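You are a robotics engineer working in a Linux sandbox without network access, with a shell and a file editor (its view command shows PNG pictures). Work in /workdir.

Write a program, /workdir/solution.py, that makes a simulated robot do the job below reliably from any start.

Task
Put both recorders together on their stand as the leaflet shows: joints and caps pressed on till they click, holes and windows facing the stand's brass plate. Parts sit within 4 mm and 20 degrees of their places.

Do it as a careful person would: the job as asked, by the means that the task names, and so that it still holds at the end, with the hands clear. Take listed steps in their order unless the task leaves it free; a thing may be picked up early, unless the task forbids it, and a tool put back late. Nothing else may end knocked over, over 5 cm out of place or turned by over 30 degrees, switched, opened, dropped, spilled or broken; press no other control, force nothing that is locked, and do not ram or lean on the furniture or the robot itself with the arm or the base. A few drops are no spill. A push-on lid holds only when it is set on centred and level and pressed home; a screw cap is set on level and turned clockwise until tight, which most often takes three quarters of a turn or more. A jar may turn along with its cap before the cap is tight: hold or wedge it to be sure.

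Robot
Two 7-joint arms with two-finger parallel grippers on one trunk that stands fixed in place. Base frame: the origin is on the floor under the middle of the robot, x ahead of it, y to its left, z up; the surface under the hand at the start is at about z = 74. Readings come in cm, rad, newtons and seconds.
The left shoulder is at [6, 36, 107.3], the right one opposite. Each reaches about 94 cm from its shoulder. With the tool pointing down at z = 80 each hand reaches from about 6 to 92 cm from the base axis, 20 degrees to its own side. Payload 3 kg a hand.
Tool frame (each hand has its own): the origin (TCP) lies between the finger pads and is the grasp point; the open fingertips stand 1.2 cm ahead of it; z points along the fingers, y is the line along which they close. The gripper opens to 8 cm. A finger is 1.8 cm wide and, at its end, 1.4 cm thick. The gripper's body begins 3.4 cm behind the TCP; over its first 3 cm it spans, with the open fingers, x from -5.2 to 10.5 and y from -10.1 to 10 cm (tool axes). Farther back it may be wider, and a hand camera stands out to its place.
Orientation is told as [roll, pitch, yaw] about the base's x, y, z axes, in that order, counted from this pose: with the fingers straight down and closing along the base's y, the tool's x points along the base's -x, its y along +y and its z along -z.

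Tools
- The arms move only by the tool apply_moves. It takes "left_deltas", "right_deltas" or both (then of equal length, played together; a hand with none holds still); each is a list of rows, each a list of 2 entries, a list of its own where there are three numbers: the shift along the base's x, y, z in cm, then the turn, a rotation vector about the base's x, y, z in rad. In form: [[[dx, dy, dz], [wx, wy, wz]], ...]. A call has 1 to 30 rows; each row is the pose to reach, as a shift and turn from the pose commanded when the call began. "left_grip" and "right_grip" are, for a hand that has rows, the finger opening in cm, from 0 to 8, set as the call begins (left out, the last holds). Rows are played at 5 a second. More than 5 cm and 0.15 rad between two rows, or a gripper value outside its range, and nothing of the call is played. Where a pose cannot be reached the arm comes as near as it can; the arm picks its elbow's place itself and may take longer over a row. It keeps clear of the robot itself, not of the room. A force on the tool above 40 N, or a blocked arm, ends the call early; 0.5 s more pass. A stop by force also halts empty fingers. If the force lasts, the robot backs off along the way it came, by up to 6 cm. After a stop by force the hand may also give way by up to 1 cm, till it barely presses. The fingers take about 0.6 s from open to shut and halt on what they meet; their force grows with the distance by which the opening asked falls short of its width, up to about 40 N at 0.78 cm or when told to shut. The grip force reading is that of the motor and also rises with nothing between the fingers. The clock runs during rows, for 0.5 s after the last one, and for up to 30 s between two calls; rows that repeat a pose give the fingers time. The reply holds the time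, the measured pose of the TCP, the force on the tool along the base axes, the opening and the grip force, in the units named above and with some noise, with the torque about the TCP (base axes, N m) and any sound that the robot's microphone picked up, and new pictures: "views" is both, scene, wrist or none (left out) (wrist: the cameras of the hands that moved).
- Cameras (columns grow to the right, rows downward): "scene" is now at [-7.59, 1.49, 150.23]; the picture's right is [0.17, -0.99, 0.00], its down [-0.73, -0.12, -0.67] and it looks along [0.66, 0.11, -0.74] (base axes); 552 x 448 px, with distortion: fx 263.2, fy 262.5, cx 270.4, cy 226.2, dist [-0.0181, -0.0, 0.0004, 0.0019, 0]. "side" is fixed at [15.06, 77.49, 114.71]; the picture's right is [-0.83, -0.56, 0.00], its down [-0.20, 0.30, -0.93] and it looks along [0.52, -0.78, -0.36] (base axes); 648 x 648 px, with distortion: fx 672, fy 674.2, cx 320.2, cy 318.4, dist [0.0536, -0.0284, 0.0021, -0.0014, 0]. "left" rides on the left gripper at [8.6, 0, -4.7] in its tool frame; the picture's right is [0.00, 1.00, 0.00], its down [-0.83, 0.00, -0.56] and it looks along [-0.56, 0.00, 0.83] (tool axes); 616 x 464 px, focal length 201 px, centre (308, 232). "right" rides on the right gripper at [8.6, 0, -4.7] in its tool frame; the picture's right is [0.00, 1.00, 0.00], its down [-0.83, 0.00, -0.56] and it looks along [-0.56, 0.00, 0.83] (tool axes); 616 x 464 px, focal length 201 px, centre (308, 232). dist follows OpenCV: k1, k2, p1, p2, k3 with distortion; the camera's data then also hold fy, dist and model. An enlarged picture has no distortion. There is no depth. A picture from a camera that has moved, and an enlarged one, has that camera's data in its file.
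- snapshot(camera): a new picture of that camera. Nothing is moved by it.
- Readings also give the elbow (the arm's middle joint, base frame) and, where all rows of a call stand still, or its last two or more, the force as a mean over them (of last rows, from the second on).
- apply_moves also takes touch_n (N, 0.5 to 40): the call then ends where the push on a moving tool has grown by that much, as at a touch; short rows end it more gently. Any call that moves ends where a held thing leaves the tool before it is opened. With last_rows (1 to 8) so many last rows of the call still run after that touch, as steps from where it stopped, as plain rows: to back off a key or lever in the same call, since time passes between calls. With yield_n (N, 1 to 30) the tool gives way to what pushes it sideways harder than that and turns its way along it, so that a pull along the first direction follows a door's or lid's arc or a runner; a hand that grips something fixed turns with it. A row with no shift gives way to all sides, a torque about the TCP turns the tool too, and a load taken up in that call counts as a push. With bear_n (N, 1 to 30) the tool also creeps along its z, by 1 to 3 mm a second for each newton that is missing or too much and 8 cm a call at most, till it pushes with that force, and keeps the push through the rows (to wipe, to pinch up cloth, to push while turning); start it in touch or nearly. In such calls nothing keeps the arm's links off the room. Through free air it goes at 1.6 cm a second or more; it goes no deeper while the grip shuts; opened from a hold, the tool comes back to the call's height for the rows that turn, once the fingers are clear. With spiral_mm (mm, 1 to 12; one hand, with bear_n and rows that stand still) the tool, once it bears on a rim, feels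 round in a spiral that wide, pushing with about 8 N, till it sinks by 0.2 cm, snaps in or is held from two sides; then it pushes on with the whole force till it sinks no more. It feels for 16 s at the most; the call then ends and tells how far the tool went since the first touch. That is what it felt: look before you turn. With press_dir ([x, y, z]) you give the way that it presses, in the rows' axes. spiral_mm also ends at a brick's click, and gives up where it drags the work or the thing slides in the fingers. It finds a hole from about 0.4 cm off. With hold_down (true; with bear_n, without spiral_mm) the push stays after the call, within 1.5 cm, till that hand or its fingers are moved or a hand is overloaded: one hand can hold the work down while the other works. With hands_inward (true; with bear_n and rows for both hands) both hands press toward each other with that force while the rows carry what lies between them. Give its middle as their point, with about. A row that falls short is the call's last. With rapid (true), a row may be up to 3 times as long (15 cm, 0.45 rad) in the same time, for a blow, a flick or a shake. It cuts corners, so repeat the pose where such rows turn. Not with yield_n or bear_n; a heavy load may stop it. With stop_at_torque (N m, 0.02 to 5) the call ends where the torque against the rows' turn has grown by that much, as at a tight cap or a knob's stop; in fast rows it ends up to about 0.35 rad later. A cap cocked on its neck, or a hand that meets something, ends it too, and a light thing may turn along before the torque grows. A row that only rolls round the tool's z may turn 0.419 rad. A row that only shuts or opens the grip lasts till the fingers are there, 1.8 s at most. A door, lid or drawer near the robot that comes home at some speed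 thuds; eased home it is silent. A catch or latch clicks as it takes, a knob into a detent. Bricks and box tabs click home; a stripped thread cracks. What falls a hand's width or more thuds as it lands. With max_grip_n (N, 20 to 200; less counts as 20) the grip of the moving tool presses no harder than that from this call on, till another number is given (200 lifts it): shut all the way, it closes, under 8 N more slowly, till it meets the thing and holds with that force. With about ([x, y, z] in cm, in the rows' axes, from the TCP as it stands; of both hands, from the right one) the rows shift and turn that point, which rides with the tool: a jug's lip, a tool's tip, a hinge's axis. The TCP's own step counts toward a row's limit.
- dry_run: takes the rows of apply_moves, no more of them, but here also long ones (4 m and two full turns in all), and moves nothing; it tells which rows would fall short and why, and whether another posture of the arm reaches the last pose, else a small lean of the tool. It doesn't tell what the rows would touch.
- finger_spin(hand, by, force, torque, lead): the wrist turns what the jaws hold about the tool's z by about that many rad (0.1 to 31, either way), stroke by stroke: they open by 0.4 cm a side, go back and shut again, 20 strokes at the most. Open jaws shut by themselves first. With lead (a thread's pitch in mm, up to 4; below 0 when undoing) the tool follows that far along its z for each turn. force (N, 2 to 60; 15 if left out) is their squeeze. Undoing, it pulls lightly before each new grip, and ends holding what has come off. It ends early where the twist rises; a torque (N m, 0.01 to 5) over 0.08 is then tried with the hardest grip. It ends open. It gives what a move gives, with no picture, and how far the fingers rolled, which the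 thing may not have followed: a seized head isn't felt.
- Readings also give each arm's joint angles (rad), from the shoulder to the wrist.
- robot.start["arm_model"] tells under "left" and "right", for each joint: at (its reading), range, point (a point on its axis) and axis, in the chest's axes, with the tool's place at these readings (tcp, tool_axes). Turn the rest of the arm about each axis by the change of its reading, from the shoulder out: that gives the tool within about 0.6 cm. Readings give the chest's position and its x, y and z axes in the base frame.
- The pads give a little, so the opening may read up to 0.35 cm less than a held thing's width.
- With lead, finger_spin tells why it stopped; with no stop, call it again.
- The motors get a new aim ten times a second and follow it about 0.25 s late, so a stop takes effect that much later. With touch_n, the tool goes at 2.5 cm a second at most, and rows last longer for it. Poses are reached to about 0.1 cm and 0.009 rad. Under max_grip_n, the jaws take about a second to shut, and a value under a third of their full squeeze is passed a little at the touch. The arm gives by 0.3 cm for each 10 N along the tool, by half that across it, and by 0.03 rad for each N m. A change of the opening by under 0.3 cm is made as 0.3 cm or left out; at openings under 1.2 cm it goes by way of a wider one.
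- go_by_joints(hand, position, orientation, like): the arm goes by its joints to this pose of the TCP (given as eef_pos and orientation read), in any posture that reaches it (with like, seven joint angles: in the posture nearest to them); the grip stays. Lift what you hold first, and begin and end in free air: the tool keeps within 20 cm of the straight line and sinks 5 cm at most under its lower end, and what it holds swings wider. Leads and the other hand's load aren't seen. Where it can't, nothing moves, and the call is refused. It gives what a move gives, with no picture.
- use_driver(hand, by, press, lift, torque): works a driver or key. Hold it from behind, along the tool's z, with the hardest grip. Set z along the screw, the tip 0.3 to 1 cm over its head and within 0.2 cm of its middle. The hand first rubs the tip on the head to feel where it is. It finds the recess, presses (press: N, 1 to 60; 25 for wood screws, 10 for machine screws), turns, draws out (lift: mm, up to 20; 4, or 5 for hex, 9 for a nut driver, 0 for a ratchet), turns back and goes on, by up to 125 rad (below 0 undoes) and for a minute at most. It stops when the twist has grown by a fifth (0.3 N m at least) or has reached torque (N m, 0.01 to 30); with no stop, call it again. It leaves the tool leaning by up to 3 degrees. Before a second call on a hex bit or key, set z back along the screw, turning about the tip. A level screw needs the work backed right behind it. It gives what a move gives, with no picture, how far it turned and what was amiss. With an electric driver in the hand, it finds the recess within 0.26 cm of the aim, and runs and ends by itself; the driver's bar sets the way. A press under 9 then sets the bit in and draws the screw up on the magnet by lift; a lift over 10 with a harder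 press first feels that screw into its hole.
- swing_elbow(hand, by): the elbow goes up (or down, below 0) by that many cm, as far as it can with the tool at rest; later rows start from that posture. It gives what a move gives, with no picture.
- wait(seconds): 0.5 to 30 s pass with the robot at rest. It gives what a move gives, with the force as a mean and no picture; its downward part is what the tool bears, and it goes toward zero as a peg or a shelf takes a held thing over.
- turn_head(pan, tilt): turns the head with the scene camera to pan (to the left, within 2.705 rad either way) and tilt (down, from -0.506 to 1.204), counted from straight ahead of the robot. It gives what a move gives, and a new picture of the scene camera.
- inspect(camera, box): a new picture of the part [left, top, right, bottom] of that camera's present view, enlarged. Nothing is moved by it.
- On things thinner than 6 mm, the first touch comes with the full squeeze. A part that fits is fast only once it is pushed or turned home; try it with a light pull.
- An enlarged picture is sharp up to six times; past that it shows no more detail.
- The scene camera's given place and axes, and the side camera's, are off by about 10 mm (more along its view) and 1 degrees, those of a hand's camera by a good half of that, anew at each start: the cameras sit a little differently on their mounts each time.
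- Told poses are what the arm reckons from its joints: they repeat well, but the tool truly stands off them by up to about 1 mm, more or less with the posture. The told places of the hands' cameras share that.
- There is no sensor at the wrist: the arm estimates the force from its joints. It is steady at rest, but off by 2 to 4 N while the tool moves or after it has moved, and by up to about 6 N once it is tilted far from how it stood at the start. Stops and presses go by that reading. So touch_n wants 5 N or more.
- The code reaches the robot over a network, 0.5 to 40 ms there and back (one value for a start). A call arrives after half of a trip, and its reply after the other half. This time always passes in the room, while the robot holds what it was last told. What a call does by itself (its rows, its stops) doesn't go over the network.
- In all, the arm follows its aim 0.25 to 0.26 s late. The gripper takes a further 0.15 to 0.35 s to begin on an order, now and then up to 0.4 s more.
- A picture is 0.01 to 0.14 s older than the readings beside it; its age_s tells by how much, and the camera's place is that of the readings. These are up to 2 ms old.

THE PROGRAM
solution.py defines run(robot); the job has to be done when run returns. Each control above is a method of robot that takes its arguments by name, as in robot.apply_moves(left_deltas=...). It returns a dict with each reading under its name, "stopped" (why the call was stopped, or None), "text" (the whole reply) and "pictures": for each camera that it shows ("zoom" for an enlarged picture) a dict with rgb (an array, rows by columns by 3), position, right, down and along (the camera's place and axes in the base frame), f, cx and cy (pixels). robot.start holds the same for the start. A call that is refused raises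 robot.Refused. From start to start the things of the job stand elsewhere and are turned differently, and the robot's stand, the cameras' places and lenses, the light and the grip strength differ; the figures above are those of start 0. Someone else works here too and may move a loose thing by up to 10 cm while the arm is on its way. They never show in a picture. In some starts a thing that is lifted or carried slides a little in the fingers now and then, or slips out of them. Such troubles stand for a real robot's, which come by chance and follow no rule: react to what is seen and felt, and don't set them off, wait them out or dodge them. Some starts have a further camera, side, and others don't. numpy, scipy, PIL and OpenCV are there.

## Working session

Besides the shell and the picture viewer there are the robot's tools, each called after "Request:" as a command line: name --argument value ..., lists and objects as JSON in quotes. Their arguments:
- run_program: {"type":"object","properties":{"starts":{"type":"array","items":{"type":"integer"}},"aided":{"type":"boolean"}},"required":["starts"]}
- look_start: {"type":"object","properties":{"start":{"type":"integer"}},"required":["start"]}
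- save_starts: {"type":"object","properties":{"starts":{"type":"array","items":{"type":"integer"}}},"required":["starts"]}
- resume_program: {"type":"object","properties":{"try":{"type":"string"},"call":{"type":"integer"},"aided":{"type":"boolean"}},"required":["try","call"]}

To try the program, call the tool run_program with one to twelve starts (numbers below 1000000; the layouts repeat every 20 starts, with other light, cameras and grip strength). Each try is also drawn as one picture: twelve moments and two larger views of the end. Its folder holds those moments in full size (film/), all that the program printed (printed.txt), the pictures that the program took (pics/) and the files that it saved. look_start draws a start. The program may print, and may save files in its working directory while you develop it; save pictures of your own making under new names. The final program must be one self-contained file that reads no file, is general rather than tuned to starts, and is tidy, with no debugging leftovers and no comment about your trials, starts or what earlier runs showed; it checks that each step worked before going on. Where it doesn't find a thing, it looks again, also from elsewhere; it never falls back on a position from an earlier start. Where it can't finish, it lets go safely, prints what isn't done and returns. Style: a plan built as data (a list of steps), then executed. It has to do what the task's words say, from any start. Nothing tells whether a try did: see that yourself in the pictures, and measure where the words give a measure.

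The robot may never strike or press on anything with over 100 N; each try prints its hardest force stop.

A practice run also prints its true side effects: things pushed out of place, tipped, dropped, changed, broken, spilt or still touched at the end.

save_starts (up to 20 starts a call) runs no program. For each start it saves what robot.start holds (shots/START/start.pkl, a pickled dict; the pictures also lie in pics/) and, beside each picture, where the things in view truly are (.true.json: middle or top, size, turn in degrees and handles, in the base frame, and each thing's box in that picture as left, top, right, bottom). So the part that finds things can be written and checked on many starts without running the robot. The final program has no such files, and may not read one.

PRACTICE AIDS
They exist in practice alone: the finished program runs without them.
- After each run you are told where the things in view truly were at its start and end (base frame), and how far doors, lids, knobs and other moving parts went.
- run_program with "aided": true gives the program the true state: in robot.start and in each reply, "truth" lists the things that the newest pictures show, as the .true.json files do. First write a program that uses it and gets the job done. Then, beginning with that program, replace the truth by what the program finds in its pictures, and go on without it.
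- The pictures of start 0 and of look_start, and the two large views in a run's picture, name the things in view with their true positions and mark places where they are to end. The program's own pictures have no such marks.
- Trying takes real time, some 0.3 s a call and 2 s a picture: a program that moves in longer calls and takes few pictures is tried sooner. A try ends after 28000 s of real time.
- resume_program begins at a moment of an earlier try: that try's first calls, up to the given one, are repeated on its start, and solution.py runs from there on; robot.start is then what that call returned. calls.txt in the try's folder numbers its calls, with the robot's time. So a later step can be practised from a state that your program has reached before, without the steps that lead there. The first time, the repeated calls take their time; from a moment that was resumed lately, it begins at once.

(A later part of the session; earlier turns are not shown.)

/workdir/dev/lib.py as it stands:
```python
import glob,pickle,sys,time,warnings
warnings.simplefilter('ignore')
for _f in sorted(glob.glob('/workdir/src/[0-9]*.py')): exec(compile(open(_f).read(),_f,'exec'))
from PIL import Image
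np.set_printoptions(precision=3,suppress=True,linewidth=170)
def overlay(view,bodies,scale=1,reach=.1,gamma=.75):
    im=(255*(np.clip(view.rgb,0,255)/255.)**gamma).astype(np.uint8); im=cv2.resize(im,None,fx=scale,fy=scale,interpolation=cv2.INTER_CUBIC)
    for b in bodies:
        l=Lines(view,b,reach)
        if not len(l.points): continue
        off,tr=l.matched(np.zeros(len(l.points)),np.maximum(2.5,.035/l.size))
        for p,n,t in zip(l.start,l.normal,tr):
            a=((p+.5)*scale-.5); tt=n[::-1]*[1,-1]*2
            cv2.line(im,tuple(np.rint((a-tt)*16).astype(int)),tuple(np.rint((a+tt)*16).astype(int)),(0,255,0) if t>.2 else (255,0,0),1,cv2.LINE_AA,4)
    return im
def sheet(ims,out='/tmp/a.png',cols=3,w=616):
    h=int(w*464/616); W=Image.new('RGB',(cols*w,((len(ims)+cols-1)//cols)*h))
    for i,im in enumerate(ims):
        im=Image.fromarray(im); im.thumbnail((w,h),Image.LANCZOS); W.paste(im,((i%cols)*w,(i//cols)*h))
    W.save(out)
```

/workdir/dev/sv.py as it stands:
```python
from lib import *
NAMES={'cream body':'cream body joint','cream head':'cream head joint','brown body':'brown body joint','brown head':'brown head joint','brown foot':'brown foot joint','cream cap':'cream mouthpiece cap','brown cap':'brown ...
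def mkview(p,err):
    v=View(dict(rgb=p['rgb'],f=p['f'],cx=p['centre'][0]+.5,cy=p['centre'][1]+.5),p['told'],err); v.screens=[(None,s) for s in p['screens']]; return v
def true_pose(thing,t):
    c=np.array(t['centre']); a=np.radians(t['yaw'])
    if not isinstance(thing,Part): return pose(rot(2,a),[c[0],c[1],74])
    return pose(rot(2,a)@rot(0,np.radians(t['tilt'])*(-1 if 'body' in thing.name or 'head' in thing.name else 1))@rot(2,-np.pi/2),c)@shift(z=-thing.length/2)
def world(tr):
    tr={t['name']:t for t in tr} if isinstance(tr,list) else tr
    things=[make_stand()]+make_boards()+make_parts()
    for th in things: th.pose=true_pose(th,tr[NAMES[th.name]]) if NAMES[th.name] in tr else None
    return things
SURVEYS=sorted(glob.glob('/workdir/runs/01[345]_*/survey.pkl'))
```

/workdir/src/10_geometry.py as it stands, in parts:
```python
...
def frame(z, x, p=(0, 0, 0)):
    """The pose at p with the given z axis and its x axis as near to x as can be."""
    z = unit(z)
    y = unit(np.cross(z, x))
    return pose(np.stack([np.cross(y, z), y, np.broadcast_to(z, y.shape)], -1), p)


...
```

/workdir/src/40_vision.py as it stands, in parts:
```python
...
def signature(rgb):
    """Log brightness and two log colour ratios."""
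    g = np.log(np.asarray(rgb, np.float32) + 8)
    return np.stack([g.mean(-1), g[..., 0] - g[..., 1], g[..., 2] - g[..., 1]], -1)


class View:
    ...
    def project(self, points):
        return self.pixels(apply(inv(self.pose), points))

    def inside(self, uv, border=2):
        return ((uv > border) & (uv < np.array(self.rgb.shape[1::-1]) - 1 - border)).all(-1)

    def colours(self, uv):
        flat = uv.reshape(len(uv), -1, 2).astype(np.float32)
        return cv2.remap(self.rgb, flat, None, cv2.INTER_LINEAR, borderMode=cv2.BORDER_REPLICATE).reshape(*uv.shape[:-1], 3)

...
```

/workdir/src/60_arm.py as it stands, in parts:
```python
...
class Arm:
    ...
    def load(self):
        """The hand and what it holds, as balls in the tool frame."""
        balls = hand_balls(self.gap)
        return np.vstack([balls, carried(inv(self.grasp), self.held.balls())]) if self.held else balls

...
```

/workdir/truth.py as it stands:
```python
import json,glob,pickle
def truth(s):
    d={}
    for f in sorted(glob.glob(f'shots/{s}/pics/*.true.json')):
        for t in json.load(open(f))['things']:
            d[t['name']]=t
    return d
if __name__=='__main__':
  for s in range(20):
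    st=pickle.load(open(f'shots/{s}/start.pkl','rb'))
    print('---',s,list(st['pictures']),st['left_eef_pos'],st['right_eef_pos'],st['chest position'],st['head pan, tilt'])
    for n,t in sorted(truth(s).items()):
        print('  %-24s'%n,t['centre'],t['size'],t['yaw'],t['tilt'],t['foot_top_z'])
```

```bash
cd /workdir; python3 -c "
from truth import truth
for s in range(20):
    t=truth(s); o=[]
    for k,n in (('St','recorder stand'),('sB','sopranino parts board'),('dB','descant parts board'),('cc','cream mouthpiece cap'),('bc','brown mouthpiece cap'),('ft','brown foot joint')):
        if n in t:
            x=t[n]; c=x['centre']; o.append('%s(%.0f,%.0f,%.1f y%.0f%s)'%(k,c[0],c[1],c[2],x['yaw'],' t%.0f'%x['tilt'] if k in('cc','bc','ft') else ''))
    print(s,' '.join(o))
print(truth(0)['brown mouthpiece cap']); print(truth(0)['recorder leaflet'])
"; ls /workdir /workdir/runs/015_start20 /workdir/runs/015_start20/pics | head -80
```

```text
0 St(57,9,76.9 y-55) sB(63,-16,75.2 y-89) dB(63,34,75.3 y-94) cc(73,-7,75.7 y98 t91) bc(57,-7,76.0 y46 t89) ft(52,27,77.5 y-106 t0)
1 St(71,5,76.9 y33) sB(74,-20,75.2 y-72) dB(74,28,75.3 y-90) cc(74,-7,75.1 y80 t91) bc(78,-8,75.8 y-171 t107) ft(71,37,77.5 y-19 t0)
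2 St(76,2,76.9 y-16) sB(75,-27,75.2 y-85) dB(79,25,75.3 y-96) cc(79,-16,75.5 y-18 t73) bc(65,-26,76.0 y100 t90) ft(70,18,77.5 y-132 t0)
3 St(59,8,76.9 y0) sB(60,-22,75.2 y-78) dB(59,32,75.3 y-102) cc(70,-21,75.7 y159 t90) bc(53,-17,76.0 y-120 t90) ft(66,17,75.4 y-15 t92)
4 St(63,1,76.9 y122) sB(69,-24,75.2 y-96) dB(68,26,75.3 y-90) cc(64,-16,75.7 y76 t90) bc(55,-25,75.7 y-82 t180) ft(61,13,76.9 y-60 t57)
5 St(65,1,76.9 y-14) sB(76,-26,75.2 y-99) dB(74,28,75.3 y-115) cc(82,-27,75.7 y177 t90) bc(76,-27,76.0 y-171 t90) ft(82,34,77.5 y73 t0)
6 St(56,-7,76.9 y-23) sB(60,-36,75.2 y-85) dB(58,16,75.3 y-90) cc(60,-21,75.1 y83 t91) bc(51,-34,76.0 y-24 t90) ft(48,3,75.4 y159 t92)
7 St(58,7,76.9 y6) sB(59,-16,75.2 y-98) dB(62,32,75.3 y-98) cc(40,-22,75.1 y7 t90) bc(67,-16,76.0 y76 t90) ft(55,25,77.5 y120 t0)
8 St(67,8,76.9 y-81) sB(68,-20,75.2 y-86) dB(69,30,75.3 y-90) cc(65,-10,75.5 y4 t68) bc(58,-12,76.0 y81 t90) ft(62,22,77.5 y-17 t0)
9 St(60,-2,76.9 y-19) sB(66,-25,75.2 y-97) dB(69,26,75.3 y-87) cc(53,-15,75.1 y3 t91) bc(73,-9,75.4 y-111 t91) ft(60,18,77.5 y-113 t0)
10 St(70,-5,76.9 y-128) sB(75,-31,75.2 y-92) dB(75,22,75.3 y-98) cc(85,-21,75.4 y-154 t109) bc(84,-32,76.0 y44 t90) ft(73,10,75.4 y161 t92)
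11 St(70,-3,76.9 y-40) sB(69,-31,75.2 y-97) dB(69,21,75.3 y-93) cc(60,-23,75.7 y99 t90) bc(72,-32,76.0 y87 t90) ft(76,7,75.4 y-177 t92)
12 St(67,-12,76.9 y19) sB(74,-34,75.2 y-87) dB(77,16,75.3 y-90) cc(61,-28,75.1 y8 t91) bc(86,-30,75.8 y-70 t77) ft(67,7,77.5 y-89 t0)
13 St(71,3,76.9 y114) sB(74,-20,75.2 y-90) dB(75,27,75.3 y-82) cc(82,-20,75.7 y-65 t90) bc(63,-19,76.0 y178 t90) ft(70,26,77.5 y108 t0)
14 St(58,5,76.9 y-157) sB(63,-16,75.2 y-88) dB(63,32,75.3 y-101) cc(63,-17,75.7 y-39 t90) bc(51,-19,75.8 y-84 t108) ft(66,16,75.4 y155 t92)
15 St(70,-7,76.9 y92) sB(70,-31,75.2 y-100) dB(70,17,75.3 y-77) cc(77,-30,75.7 y171 t90) bc(61,-22,76.0 y-161 t90) ft(71,26,77.5 y-170 t0)
16 St(58,3,76.9 y4) sB(65,-21,75.2 y-92) dB(68,29,75.3 y-84) cc(69,-12,75.7 y-54 t90) bc(55,-18,76.0 y178 t90) ft(63,24,77.5 y35 t0)
17 St(65,3,76.9 y-20) sB(65,-22,75.2 y-90) dB(67,25,75.3 y-78) cc(51,-22,75.1 y24 t91) bc(74,-23,76.0 y22 t90) ft(61,38,75.4 y27 t92)
18 St(64,-4,76.9 y-155) sB(63,-31,75.2 y-88) dB(70,19,75.3 y-87) cc(52,-26,75.5 y75 t70) bc(60,-21,75.8 y25 t78) ft(61,10,77.5 y-119 t0)
19 St(60,-1,76.9 y146) sB(59,-27,75.2 y-80) dB(63,24,75.3 y-78) cc(48,-22,75.7 y146 t90) bc(55,-22,76.0 y107 t90) ft(57,22,77.5 y-130 t0)
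{'name': 'brown mouthpiece cap', 'centre': [56.6, -7.2, 76.0], 'size': [3.0, 2.9, 3.5], 'yaw': 46.0, 'tilt': 89, 'foot_top_z': [74.5, 77.5], 'box': [396, 327, 422, 353]}
{'name': 'recorder leaflet', 'centre': [92.3, 7.3, 87.3], 'size': [42.0, 19.3, 26.5], 'yaw': -83.0, 'tilt': 0, 'foot_top_z': [74.0, 100.5], 'box': [4, 146, 284, 400]}
/workdir:
dev
pics
runs
shots
solution.py
src
start0
truth.py

/workdir/runs/015_start20:
calls.txt
film
film.png
pics
printed.txt
solution.py
survey.pkl

/workdir/runs/015_start20/pics:
000_left.json
000_left.png
000_right.json
000_right.png
000_scene.json
000_scene.png
000_side.json
000_side.png
003_zoom.json
003_zoom.png
006_zoom.json
006_zoom.png
009_zoom.json
009_zoom.png
012_zoom.json
012_zoom.png
014_zoom.json
014_zoom.png
016_zoom.json
016_zoom.png
020_zoom.json
020_zoom.png
022_zoom.json
022_zoom.png
```

```bash
cd /workdir; python3 -c "
from truth import truth
import numpy as np
for s in range(20):
    t=truth(s)
    a,b,l,st=[np.array(t[n]['centre']) for n in ('sopranino parts board','descant parts board','recorder leaflet','recorder stand')]
    m=(a+b)/2
    print(s,m[:2].round(1),'leaf',(l-m)[:2].round(1),t['recorder leaflet']['yaw'],t['recorder leaflet']['size'],'stand',(st-m)[:2].round(1),'half',((b-a)/2)[:2].round(1), [n for n in t if not any(w in n for w in ('cream','brown','board','recorder'))])
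"; cat dev/mont.py; ls runs/014_start30/pics
```

```text
0 [63.4  9. ] leaf [29.  -1.6] -83.0 [42.0, 19.3, 26.5] stand [-6.6 -0.3] half [ 0.1 25.4] []
1 [74.5  3.9] leaf [25.6 -6.9] -90.0 [42.0, 19.3, 26.5] stand [-3.2  1.1] half [ 0.  24.2] []
import sys
from PIL import Image, ImageDraw
def mont(files,out,cols=3,w=616,h=464):
    W=Image.new('RGB',(cols*w,((len(files)+cols-1)//cols)*h))
    for i,f in enumerate(files):
        im=Image.open(f).convert('RGB'); im.thumbnail((w,h),Image.LANCZOS); ImageDraw.Draw(im).text((3,3),f.split('/')[-1],fill=(255,255,0)); W.paste(im,((i%cols)*w,(i//cols)*h))
    W.save(out)
if __name__=='__main__':
    c,w=map(int,sys.argv[1].split('x')); mont(sys.argv[2:],'/tmp/a.png',c,w,int(w*464/616))
000_left.json
000_left.png
000_right.json
000_right.png
000_scene.json
000_scene.png
000_side.json
000_side.png
003_zoom.json
003_zoom.png
006_zoom.json
006_zoom.png
009_zoom.json
009_zoom.png
012_zoom.json
012_zoom.png
014_zoom.json
014_zoom.png
016_zoom.json
016_zoom.png
021_zoom.json
021_zoom.png
024_zoom.json
024_zoom.pngTraceback (most recent call last):
  File "<string>", line 6, in <module>
    a,b,l,st=[np.array(t[n]['centre']) for n in ('sopranino parts board','descant parts board','recorder leaflet','recorder stand')]
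                       ~^^^
KeyError: 'recorder leaflet'
```

```bash
cd /workdir; python3 -c "
from truth import truth
import numpy as np
for s in range(20):
    t=truth(s)
    if 'recorder leaflet' not in t: continue
    a,b,l,st=[np.array(t[n]['centre']) for n in ('sopranino parts board','descant parts board','recorder leaflet','recorder stand')]
    m=(a+b)/2
    print(s,m[:2].round(1),'leaf',(l-m)[:2].round(1),t['recorder leaflet']['yaw'],'stand',(st-m)[:2].round(1),'half',((b-a)/2)[:2].round(1), [n for n in t if not any(w in n for w in ('cream','brown','board','recorder'))])
"; python3 dev/mont.py 3x600 runs/014_start30/pics/0{12,14,21,24}_zoom.png runs/014_start30/pics/000_s*.png
```

```text
0 [63.4  9. ] leaf [29.  -1.6] -83.0 stand [-6.6 -0.3] half [ 0.1 25.4] []
1 [74.5  3.9] leaf [25.6 -6.9] -90.0 stand [-3.2  1.1] half [ 0.  24.2] []
3 [59.6  4.8] leaf [27.4 -2.6] -87.0 stand [-0.1  3.6] half [-0.3 27. ] ['orange jotter', 'black jotter']
9 [67.6  0.4] leaf [26.2 -8. ] -89.0 stand [-8.2 -2.2] half [ 1.6 25.2] ['yellow paint bottle', 'blue paint bottle', 'red paint bottle']
14 [63.2  7.9] leaf [ 28.8 -13.8] -96.0 stand [-4.7 -3.2] half [-0.1 23.7] []
16 [66.2  4. ] leaf [26.6 -1.6] -85.0 stand [-8.5 -1.2] half [ 1.4 25. ] []
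17 [65.6  1.6] leaf [27.3 -3. ] -89.0 stand [-0.8  1.2] half [ 1.  23.2] []
18 [66.4 -6.2] leaf [28.1 -3. ] -89.0 stand [-2.7  2.1] half [ 3.1 25.1] []
```

View /tmp/a.png

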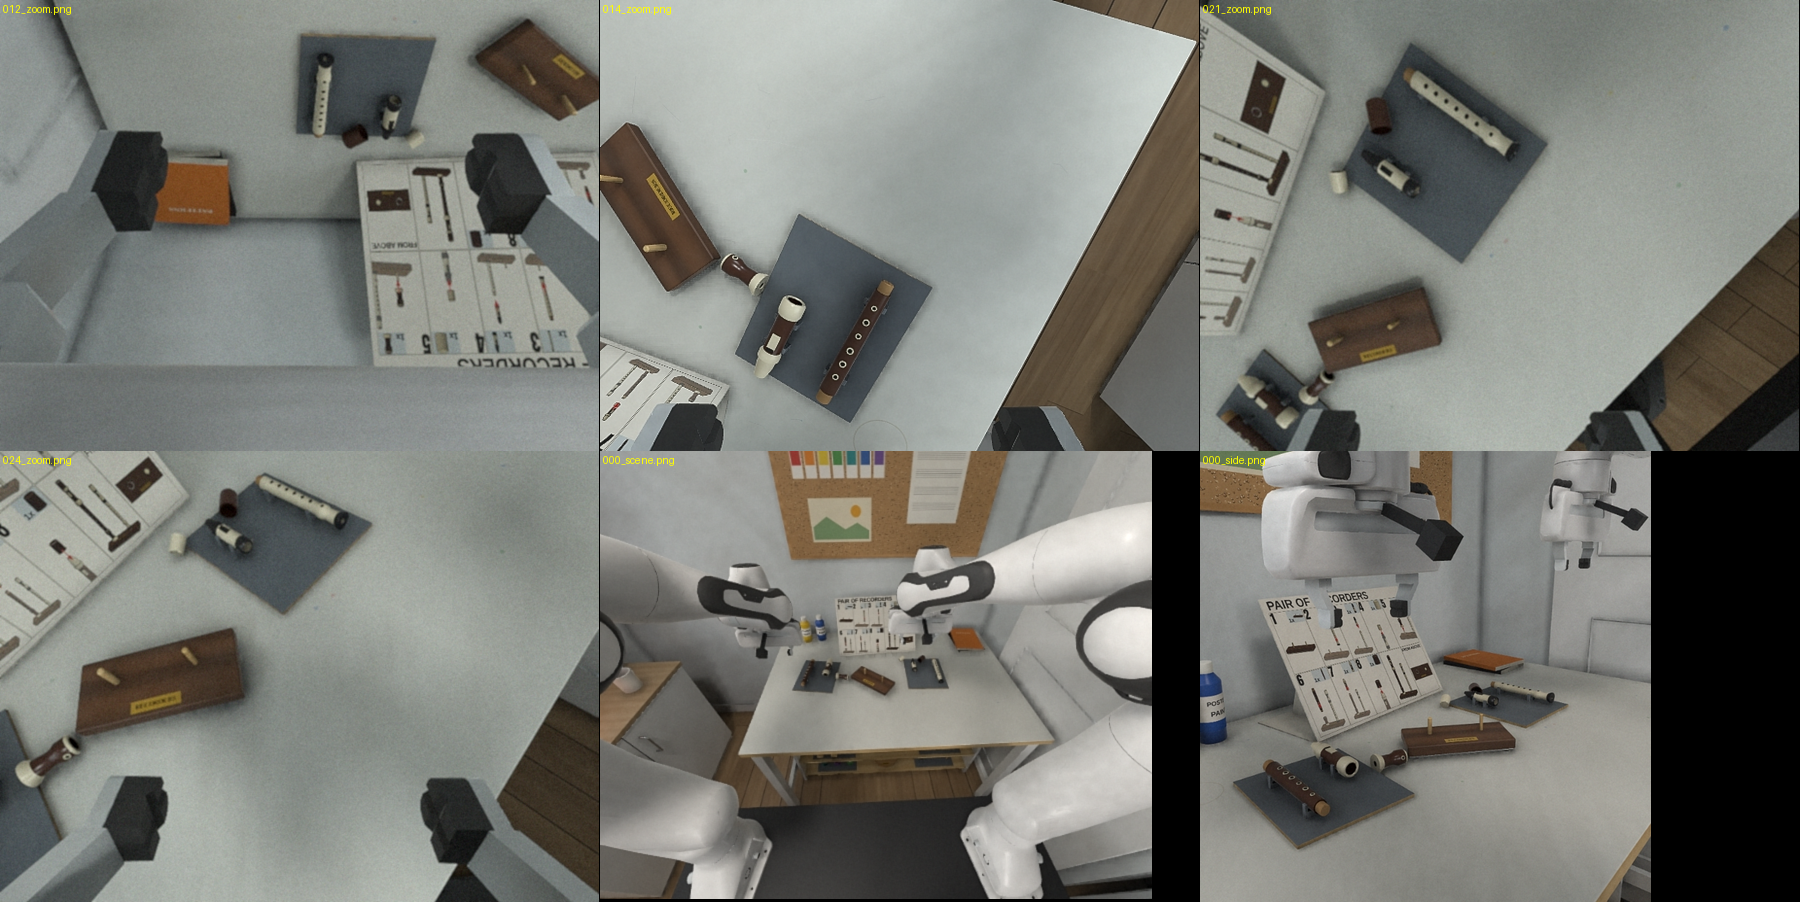

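```bash
cd /workdir/dev; cat > /tmp/q.py <<'E'
from lib import *
import json
j=json.load(open('/workdir/start0/pics/000_side.json')); print(j)
P=frame([0.52,-0.78,-0.36],[-0.83,-0.56,0],[15.06,77.49,114.71])
def ray(u,v,z):
    n=cv2.undistortPoints(np.array([[[u,v]]],float),np.array([[672,0,320.2],[0,674.2,318.4],[0,0,1]]),np.array([0.0536,-0.0284,0.0021,-0.0014,0]))[0,0]
    d=P[:3,:3]@np.r_[n,1]; return P[:3,3]+d*(z-P[2,3])/d[2]
print(ray(8,183,100.5),ray(117,398,74),ray(212,150,100.5),ray(283,310,74),ray(16,372,74))
E
cp /tmp/q.py q.py; python3 q.py; cat /workdir/runs/005_start0/calls.txt | head -40; python3 - <<'E'
import pickle
st=pickle.load(open('/workdir/shots/0/start.pkl','rb'))
print(st['arm_model']['left']['range'], st.keys())
E
```

```text
{'position': [15.06, 77.49, 114.71], 'right': [-0.8314, -0.5556, 0.0], 'down': [-0.2011, 0.3009, -0.9322], 'along': [0.518, -0.7751, -0.3619], 'f': 672.0, 'cx': 320.2, 'cy': 318.4, 'fy': 674.2, 'dist': [0.0536, -0.0284, 0.0021, -0.0014, 0], 'model': 'radial', 'age_s': 0.093}
[ 91.929  29.924 100.5  ] [79.736 27.49  74.   ] [ 93.902  -8.179 100.5  ] [ 81.511 -10.476  74.   ] [97.377 29.921 74.   ]
1 2.1 s go_by_joints
2 4.1 s go_by_joints
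3 6.1 s go_by_joints
4 7.2 s apply_moves
5 8.0 s apply_moves
6 8.7 s apply_moves
7 10.6 s apply_moves
8 11.9 s apply_moves
9 11.9 s snapshot
10 14.3 s go_by_joints
11 16.7 s go_by_joints
12 18.9 s go_by_joints
13 19.6 s apply_moves
14 19.6 s snapshot
[[-2.86234, 2.86234], [-1.72788, 1.72788], [-2.86234, 2.86234], [0.10472, 3.03687], [-2.86234, 2.86234], [-0.57596, 3.12414], [-3.64774, 2.07694]] dict_keys(['stopped', 'text', 'clock', 'left_eef_pos', 'left_orientation', 'left_force', 'left_moment', 'left_finger_gap', 'left_grip_force', 'left_joint angles', 'left_elbow', 'right_eef_pos', 'right_orientation', 'right_force', 'right_moment', 'right_finger_gap', 'right_grip_force', 'right_joint angles', 'right_elbow', 'chest position', 'chest axes', 'head pan, tilt', 'pictures', 'arm_model'])
```

```bash
cd /workdir; tail -n 60 dev/e6.py; for r in 007 008 009 010; do echo "== $r"; tail -n 32 runs/${r}_start0/printed.txt | cut -c1-220; done
```

```text
def run(robot):
    b=setup(robot); h='right'
    b.shift(h,[0,0,1.0],step=.3,hold=2); b.show(h,'unload')
    for i in range(3):
        P=b.pose(h); P[:3,:3]=rot(2,np.radians(-14))@P[:3,:3]; b.move(h,P,turn=.06,hold=2,stop_at_torque=1.); b.show(h,'turn')
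    b.zoom('scene',PEG['c']+14*Z,18,'down_s'); b.snap(h,'down_r')
    b.shift(h,[0,0,1.0],step=.3,hold=2); b.show(h,'lift')
== 007
start 34.1 [60.26, 5.02, 88.33] [0.709, 1.566, -1.04] F [-3.1, -1.3, 0.2] M [0.44, -0.17, 0.45] gap 1.63 40.4
push 35.3 [60.26, 5.03, 88.33] [0.665, 1.566, -1.084] F [-3.3, -1.8, 2.7] M [0.41, -0.13, 0.45] gap 1.63 40.1
push 36.4 [60.28, 5.03, 88.33] [0.513, 1.566, -1.236] F [-3.7, -2.3, 5.3] M [0.38, -0.07, 0.47] gap 1.63 40.2
push 37.5 [60.28, 5.04, 88.33] [0.534, 1.567, -1.215] F [-3.9, -3.6, 9.8] M [0.4, 0.12, 0.53] gap 1.63 40.1
push 38.7 [60.26, 5.04, 88.33] [0.944, 1.566, -0.805] F [-3.2, -3.9, 12.0] M [0.38, 0.07, 0.49] gap 1.63 40.1
push 39.8 [60.29, 5.02, 88.32] [1.688, 1.569, -0.061] F [-3.3, -2.9, 13.4] M [0.39, -0.01, 0.48] gap 1.63 40.3
push 41.5 [60.31, 5.09, 88.33] [2.065, 1.564, 0.318] F [-6.0, -5.7, 28.7] M [0.36, 0.13, 0.5] gap 1.66 40.1
rest 42.9 [60.31, 5.09, 88.33] [2.178, 1.562, 0.431] F [-6.3, -5.8, 28.8] M [0.38, 0.11, 0.47] gap 1.66 39.3
turn 44.8 [60.33, 5.1, 88.32] [2.442, 1.564, 0.435] F [-7.0, -4.7, 29.3] M [0.42, -0.06, 0.45] gap 1.66 40.2
turn 46.7 [60.36, 5.1, 88.29] [2.936, 1.56, 0.663] F [-4.7, -4.7, 30.7] M [0.4, 0.09, 0.57] gap 1.63 40.3
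turn 48.6 [60.32, 5.06, 88.22] [2.683, 1.562, 0.146] F [-3.4, -4.3, 28.1] M [0.52, 0.1, 0.51] gap 1.63 39.7
open 50.8 [60.34, 5.07, 88.22] [2.655, 1.562, 0.119] F [-1.0, -0.8, 1.1] M [0.51, 0.09, 0.61] gap 4.03 0.1
shut 52.8 [60.34, 5.07, 88.22] [2.684, 1.562, 0.148] F [-1.0, -0.8, 1.2] M [0.51, 0.09, 0.61] gap 1.63 39.9
pull 53.9 [60.3, 5.04, 88.22] [2.77, 1.565, 0.23] F [0.1, -1.4, 5.8] M [0.44, -0.04, 0.57] gap 1.63 39.9 stopped in row 3 (right hand): the force on the tool changed by as much as was asked; the commanded pose now lies o
== 008
dict_keys(['stopped', 'text', 'clock', 'left_eef_pos', 'left_orientation', 'left_force', 'left_mean force', 'left_moment', 'left_finger_gap', 'left_grip_force', 'left_joint angles', 'left_elbow', 'right_eef_pos', 'right_
pull 53.9 [60.39, 5.08, 88.22] [2.901, 1.56, 0.363] F [-0.2, -1.7, 25.8] M [0.37, 0.26, 0.67] gap 1.63 39.8
pull 55.1 [60.39, 5.08, 88.22] [2.916, 1.56, 0.379] F [0.3, -0.7, 20.1] M [0.4, 0.23, 0.62] gap 1.63 39.7
pull 56.2 [60.39, 5.07, 88.22] [2.929, 1.56, 0.391] F [0.7, -0.2, 17.4] M [0.41, 0.16, 0.63] gap 1.63 40.1
pull 57.3 [60.37, 5.06, 88.22] [2.971, 1.56, 0.433] F [0.8, 0.3, 12.3] M [0.54, 0.02, 0.58] gap 1.63 39.7
pull 58.4 [60.38, 5.07, 88.22] [2.953, 1.562, 0.417] F [0.0, 0.6, 9.8] M [0.54, 0.04, 0.6] gap 1.63 40.8
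pull 59.6 [60.33, 5.03, 88.22] [2.913, 1.564, 0.375] F [0.6, -0.5, 6.4] M [0.63, -0.04, 0.49] gap 1.63 40.6
pull 60.7 [60.33, 5.03, 88.22] [2.943, 1.564, 0.406] F [1.7, 0.4, 4.1] M [0.63, -0.08, 0.49] gap 1.63 39.8
pull 61.8 [60.29, 4.98, 88.3] [2.571, 1.567, 0.035] F [1.4, -0.3, -0.2] M [0.55, -0.19, 0.4] gap 1.63 39.8
clock: 61.8
left_eef_pos: [54.8, 18.45, 86.64]
left_orientation: [0.007, 1.473, 1.96]
left_force: [-3.4, 2.8, 2.3]
left_mean force: [-3.44, 2.75, 2.28]
left_moment: [0.27, 0.15, 0.06]
left_finger_gap: 8.0
left_grip_force: 0.0
left_joint angles: [-0.302, 0.478, 0.298, 2.412, 1.854, 1.26, 0.22]
left_elbow: [27.29, 40.09, 131.7]
right_eef_pos: [60.29, 4.98, 88.3]
right_orientation: [2.571, 1.567, 0.035]
right_force: [1.4, -0.3, -0.2]
right_mean force: [1.41, 0.12, 0.05]
right_moment: [0.55, -0.19, 0.4]
right_finger_gap: 1.63
right_grip_force: 39.8
right_joint angles: [-0.421, 1.105, 1.023, 2.119, 2.854, 1.066, -0.764]
right_elbow: [36.41, -41.89, 117.69]
right joints allow a turn about the tool's z of: [3.316, -2.793]
chest position: [-0.0, 0.0, 107.3]
chest axes: [[1.0, 0.0, -0.0001], [0.0, 1.0, 0.0], [0.0001, 0.0, 1.0]]
head pan, tilt: [0.168, 0.831]
== 009
back 64.5 [55.32, 1.54, 88.34] [-0.143, 1.568, -2.679] F [-0.2, -0.1, 0.3] M [0.54, -0.08, 0.44] gap 4.03 0.1
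pre 71.5 [66.47, -11.46, 84.45] [0.002, -0.002, -3.119] F [-0.7, 0.2, 0.1] M [-0.17, 0.08, -0.12] gap 4.03 0.1
at 73.9 [66.44, -11.41, 76.4] [0.0, -0.004, -3.124] F [-0.3, -0.8, 1.5] M [0.1, 0.1, -0.06] gap 4.03 0.1
[ 66.43  -11.412  76.4  ]
shut 75.8 [66.44, -11.42, 76.39] [0.0, -0.004, -3.124] F [-0.3, -0.8, 1.4] M [0.08, 0.09, -0.08] gap 1.76 40.4
lift 77.0 [66.35, -11.43, 84.42] [0.002, -0.005, -3.124] F [0.5, 0.7, 0.2] M [-0.05, 0.2, -0.14] gap 1.76 39.9
over 85.3 [60.15, 5.0, 98.04] [2.365, 1.571, 0.613] F [-2.2, -0.3, -0.5] M [0.32, -0.15, 0.46] gap 1.76 39.4
[-0.45   0.785  1.021  2.007  1.77   0.747  0.361]
down 87.1 [60.14, 4.97, 97.84] [1.703, 1.571, -0.047] F [-2.3, -0.1, 0.6] M [0.29, -0.11, 0.42] gap 1.76 40.0
down 88.2 [60.14, 4.98, 97.65] [1.702, 1.571, -0.049] F [-3.1, 0.2, 0.1] M [0.4, 0.01, 0.5] gap 1.76 40.1
down 89.4 [60.12, 4.97, 97.45] [1.691, 1.571, -0.059] F [-3.9, -0.3, -0.3] M [0.43, -0.03, 0.3] gap 1.76 39.7
down 90.5 [60.13, 4.97, 97.3] [1.722, 1.571, -0.028] F [-3.5, -0.1, -0.3] M [0.38, -0.15, 0.37] gap 1.76 40.3
down 91.6 [60.12, 4.99, 97.1] [1.689, 1.571, -0.061] F [-3.6, -0.3, -0.3] M [0.41, -0.03, 0.46] gap 1.76 40.6
down 92.7 [60.12, 4.97, 96.9] [1.723, 1.571, -0.028] F [-3.6, 0.1, 2.6] M [0.43, -0.06, 0.48] gap 1.76 40.0
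down 93.9 [60.14, 4.97, 96.81] [1.847, 1.571, 0.098] F [-3.5, -0.2, 4.9] M [0.28, -0.07, 0.38] gap 1.76 40.2
down 95.0 [60.14, 4.99, 96.61] [1.824, 1.569, 0.073] F [-4.0, -0.6, 5.2] M [0.21, -0.17, 0.36] gap 1.76 40.2
down 96.1 [60.14, 5.02, 96.51] [1.953, 1.567, 0.202] F [-4.0, -1.1, 7.1] M [0.23, -0.03, 0.37] gap 1.76 40.2
down 97.2 [60.17, 5.0, 96.47] [2.137, 1.566, 0.387] F [-4.3, -1.8, 9.9] M [0.36, -0.02, 0.27] gap 1.76 39.9
down 98.4 [60.2, 5.05, 96.38] [2.15, 1.564, 0.4] F [-4.5, -2.1, 13.3] M [0.39, -0.03, 0.22] gap 1.76 39.4
down 99.5 [60.19, 5.02, 96.3] [2.288, 1.562, 0.539] F [-4.7, -2.0, 17.1] M [0.4, 0.03, 0.14] gap 1.76 40.1
down 100.6 [60.22, 5.0, 96.0] [2.283, 1.566, 0.532] F [-3.7, -2.0, 13.8] M [0.31, -0.18, 0.33] gap 1.76 40.3 heard: snap
down 101.7 [60.21, 5.03, 95.95] [2.354, 1.565, 0.605] F [-4.6, -2.2, 18.6] M [0.24, 0.02, 0.25] gap 1.76 39.9
down 102.9 [60.23, 5.08, 95.95] [2.154, 1.566, 0.405] F [-5.3, -2.4, 24.0] M [0.18, 0.11, 0.13] gap 1.76 39.8
down 104.0 [60.21, 5.08, 95.94] [2.236, 1.562, 0.487] F [-4.8, -2.3, 28.3] M [0.23, 0.13, 0.26] gap 1.76 40.3
== 010
unload 105.7 [60.23, 5.11, 96.29] [2.704, 1.56, 0.956] F [-4.9, -0.1, 9.5] M [0.49, 0.01, 0.07] gap 1.76 40.0
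turn 107.7 [60.25, 5.1, 96.3] [2.444, 1.564, 0.454] F [-3.8, 0.2, 11.5] M [0.55, -0.15, 0.33] gap 1.76 40.2
turn 109.6 [60.24, 5.07, 96.3] [2.534, 1.564, 0.3] F [-1.7, -1.3, 9.6] M [0.64, -0.24, 0.45] gap 1.76 39.8
turn 111.5 [60.13, 5.0, 96.25] [2.571, 1.567, 0.089] F [-2.2, -0.5, 11.6] M [0.49, -0.08, 0.34] gap 1.76 39.9
lift 114.4 [60.19, 4.92, 96.84] [2.91, 1.56, 0.428] F [-0.3, -1.2, 0.7] M [0.48, 0.17, 0.57] gap 1.76 40.0
```

```bash
cd /workdir; grep -h -o "stopped.*" runs/*/printed.txt | sort | uniq | cut -c1-500 | head -20; grep -h "Refused" -A2 runs/*/printed.txt | cut -c1-400 | head
```

```text
stopped (left hand): the force on the tool passed its limit at 40 N (the readings are from after the stop); the commanded pose is now the measured one t 37.1
stopped (right hand): the force on the tool passed its limit at 120 N (the readings are from after the stop); the commanded pose is now the measured one t 14.7
stopped (right hand): the force on the tool passed its limit at 43 N (the readings are from after the stop); the commanded pose is now the measured one t 17.4
stopped in row 3 (right hand): the force on the tool changed by as much as was asked; the commanded pose now lies on the row's line, as far along as the tool got
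stopped in row 4 (right hand): the force on the tool changed by as much as was asked; the commanded pose now lies on the row's line, as far along as the tool got
stopped', 'text', 'clock', 'left_eef_pos', 'left_orientation', 'left_force', 'left_mean force', 'left_moment', 'left_finger_gap', 'left_grip_force', 'left_joint angles', 'left_elbow', 'right_eef_pos', 'right_orientation', 'right_force', 'right_mean force', 'right_moment', 'right_finger_gap', 'right_grip_force', 'right_joint angles', 'right_elbow', "right joints allow a turn about the tool's z of", 'chest position', 'chest axes', 'head pan, tilt', 'pictures', 'arm_model'])
```

```bash
cd /workdir/dev; cat > q.py <<'E'
from sv import *
errs=pickle.load(open('errs.pkl','rb'))
for f in SURVEYS[:10]:
    d=pickle.load(open(f,'rb')); o=[]
    for n,p in d['views']:
        view=mkview(p,errs[f,n])
        uv = view.project(SPOTS[(SPOTS[:, 0] < 80) & (abs(SPOTS[:, 1]) < 50)] - 2 * Z)
        table = signature(view.colours(uv[view.inside(uv)]))
        o.append(np.median(table[table[:, 0] > np.percentile(table[:, 0], 70) - 0.35], 0))
    print(*o)
print(d['truth'][0], len(d['truth']))
E
python3 q.py; cat ../runs/014_start32/printed.txt | tail -8; cat ../runs/014_start30/calls.txt | tail -5; ls -la --time-style=full-iso ../runs/014_start2[3-9]/survey.pkl
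```

```text
[ 5.183 -0.004 -0.031] [ 5.188 -0.004 -0.029] [ 5.312 -0.027 -0.031] [ 5.242 -0.025 -0.035]
[5.327 0.009 0.015] [5.287 0.01  0.014] [ 5.361 -0.006 -0.028] [ 5.366 -0.006 -0.029]
[ 5.244  0.023 -0.039] [ 5.028  0.024 -0.041] [ 5.22   0.019 -0.036] [ 5.192  0.018 -0.038]
[ 5.006 -0.004 -0.027] [ 5.017 -0.006 -0.025] [ 5.193 -0.036 -0.024] [ 5.068 -0.04  -0.022]
[ 5.122  0.041 -0.054] [ 5.196  0.041 -0.054] [ 5.205 -0.001 -0.056] [ 5.055 -0.001 -0.058]
[ 5.118 -0.003 -0.057] [ 5.012 -0.007 -0.055] [ 5.047  0.009 -0.06 ] [ 4.978  0.007 -0.062]
[ 5.213  0.003 -0.034] [ 5.272  0.004 -0.034] [ 5.055  0.014 -0.053] [ 5.06   0.015 -0.056]
[ 5.131  0.009 -0.   ] [5.078 0.008 0.   ] [ 5.197  0.148 -0.089] [ 5.043  0.148 -0.093]
[ 5.338  0.02  -0.031] [ 5.3    0.021 -0.032] [ 5.298  0.001 -0.003] [ 5.207  0.001 -0.006]
[ 5.216 -0.036 -0.023] [ 5.265 -0.034 -0.024] [ 5.118 -0.033 -0.043] [ 5.067 -0.035 -0.043]
{'name': 'recorder stand', 'centre': [69.6, -5.0, 76.9], 'size': [20.0, 9.0, 5.8], 'yaw': -128.0, 'tilt': 0, 'foot_top_z': [74.0, 79.8]} 10
    a.park(); p = a.calibrate(); print(a.name, a.error[:3, 3], rotvec(a.error[:3, :3]), [f.support for _, f in p])
    ~~~~~~^^
  File "solution.py", line 970, in park
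    self.travel_to_any(P[None], np.zeros(1), self.space())
    ~~~~~~~~~~~~~~~~~~^^^^^^^^^^^^^^^^^^^^^^^^^^^^^^^^^^^^
  File "solution.py", line 958, in travel_to_any
    raise Trouble(f"the {self.name} arm cannot get there")
<run_path>.Trouble: the right arm cannot get there
17 22.5 s go_by_joints
18 22.5 s inspect
19 24.5 s go_by_joints
20 24.5 s inspect
21 27.0 s go_by_joints
-rw-r--r-- 1 agent agent 6884843 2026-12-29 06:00:30.792663343 +0000 ../runs/014_start23/survey.pkl
-rw-r--r-- 1 agent agent 6884562 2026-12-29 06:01:20.704665168 +0000 ../runs/014_start24/survey.pkl
-rw-r--r-- 1 agent agent 6884298 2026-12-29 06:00:56.852664296 +0000 ../runs/014_start25/survey.pkl
-rw-r--r-- 1 agent agent 6884975 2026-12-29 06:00:59.196664381 +0000 ../runs/014_start26/survey.pkl
-rw-r--r-- 1 agent agent 6884428 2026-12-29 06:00:31.261010366 +0000 ../runs/014_start27/survey.pkl
-rw-r--r-- 1 agent agent 6884298 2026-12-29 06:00:57.668664326 +0000 ../runs/014_start28/survey.pkl
-rw-r--r-- 1 agent agent 6884428 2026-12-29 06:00:32.324663399 +0000 ../runs/014_start29/survey.pkl
```

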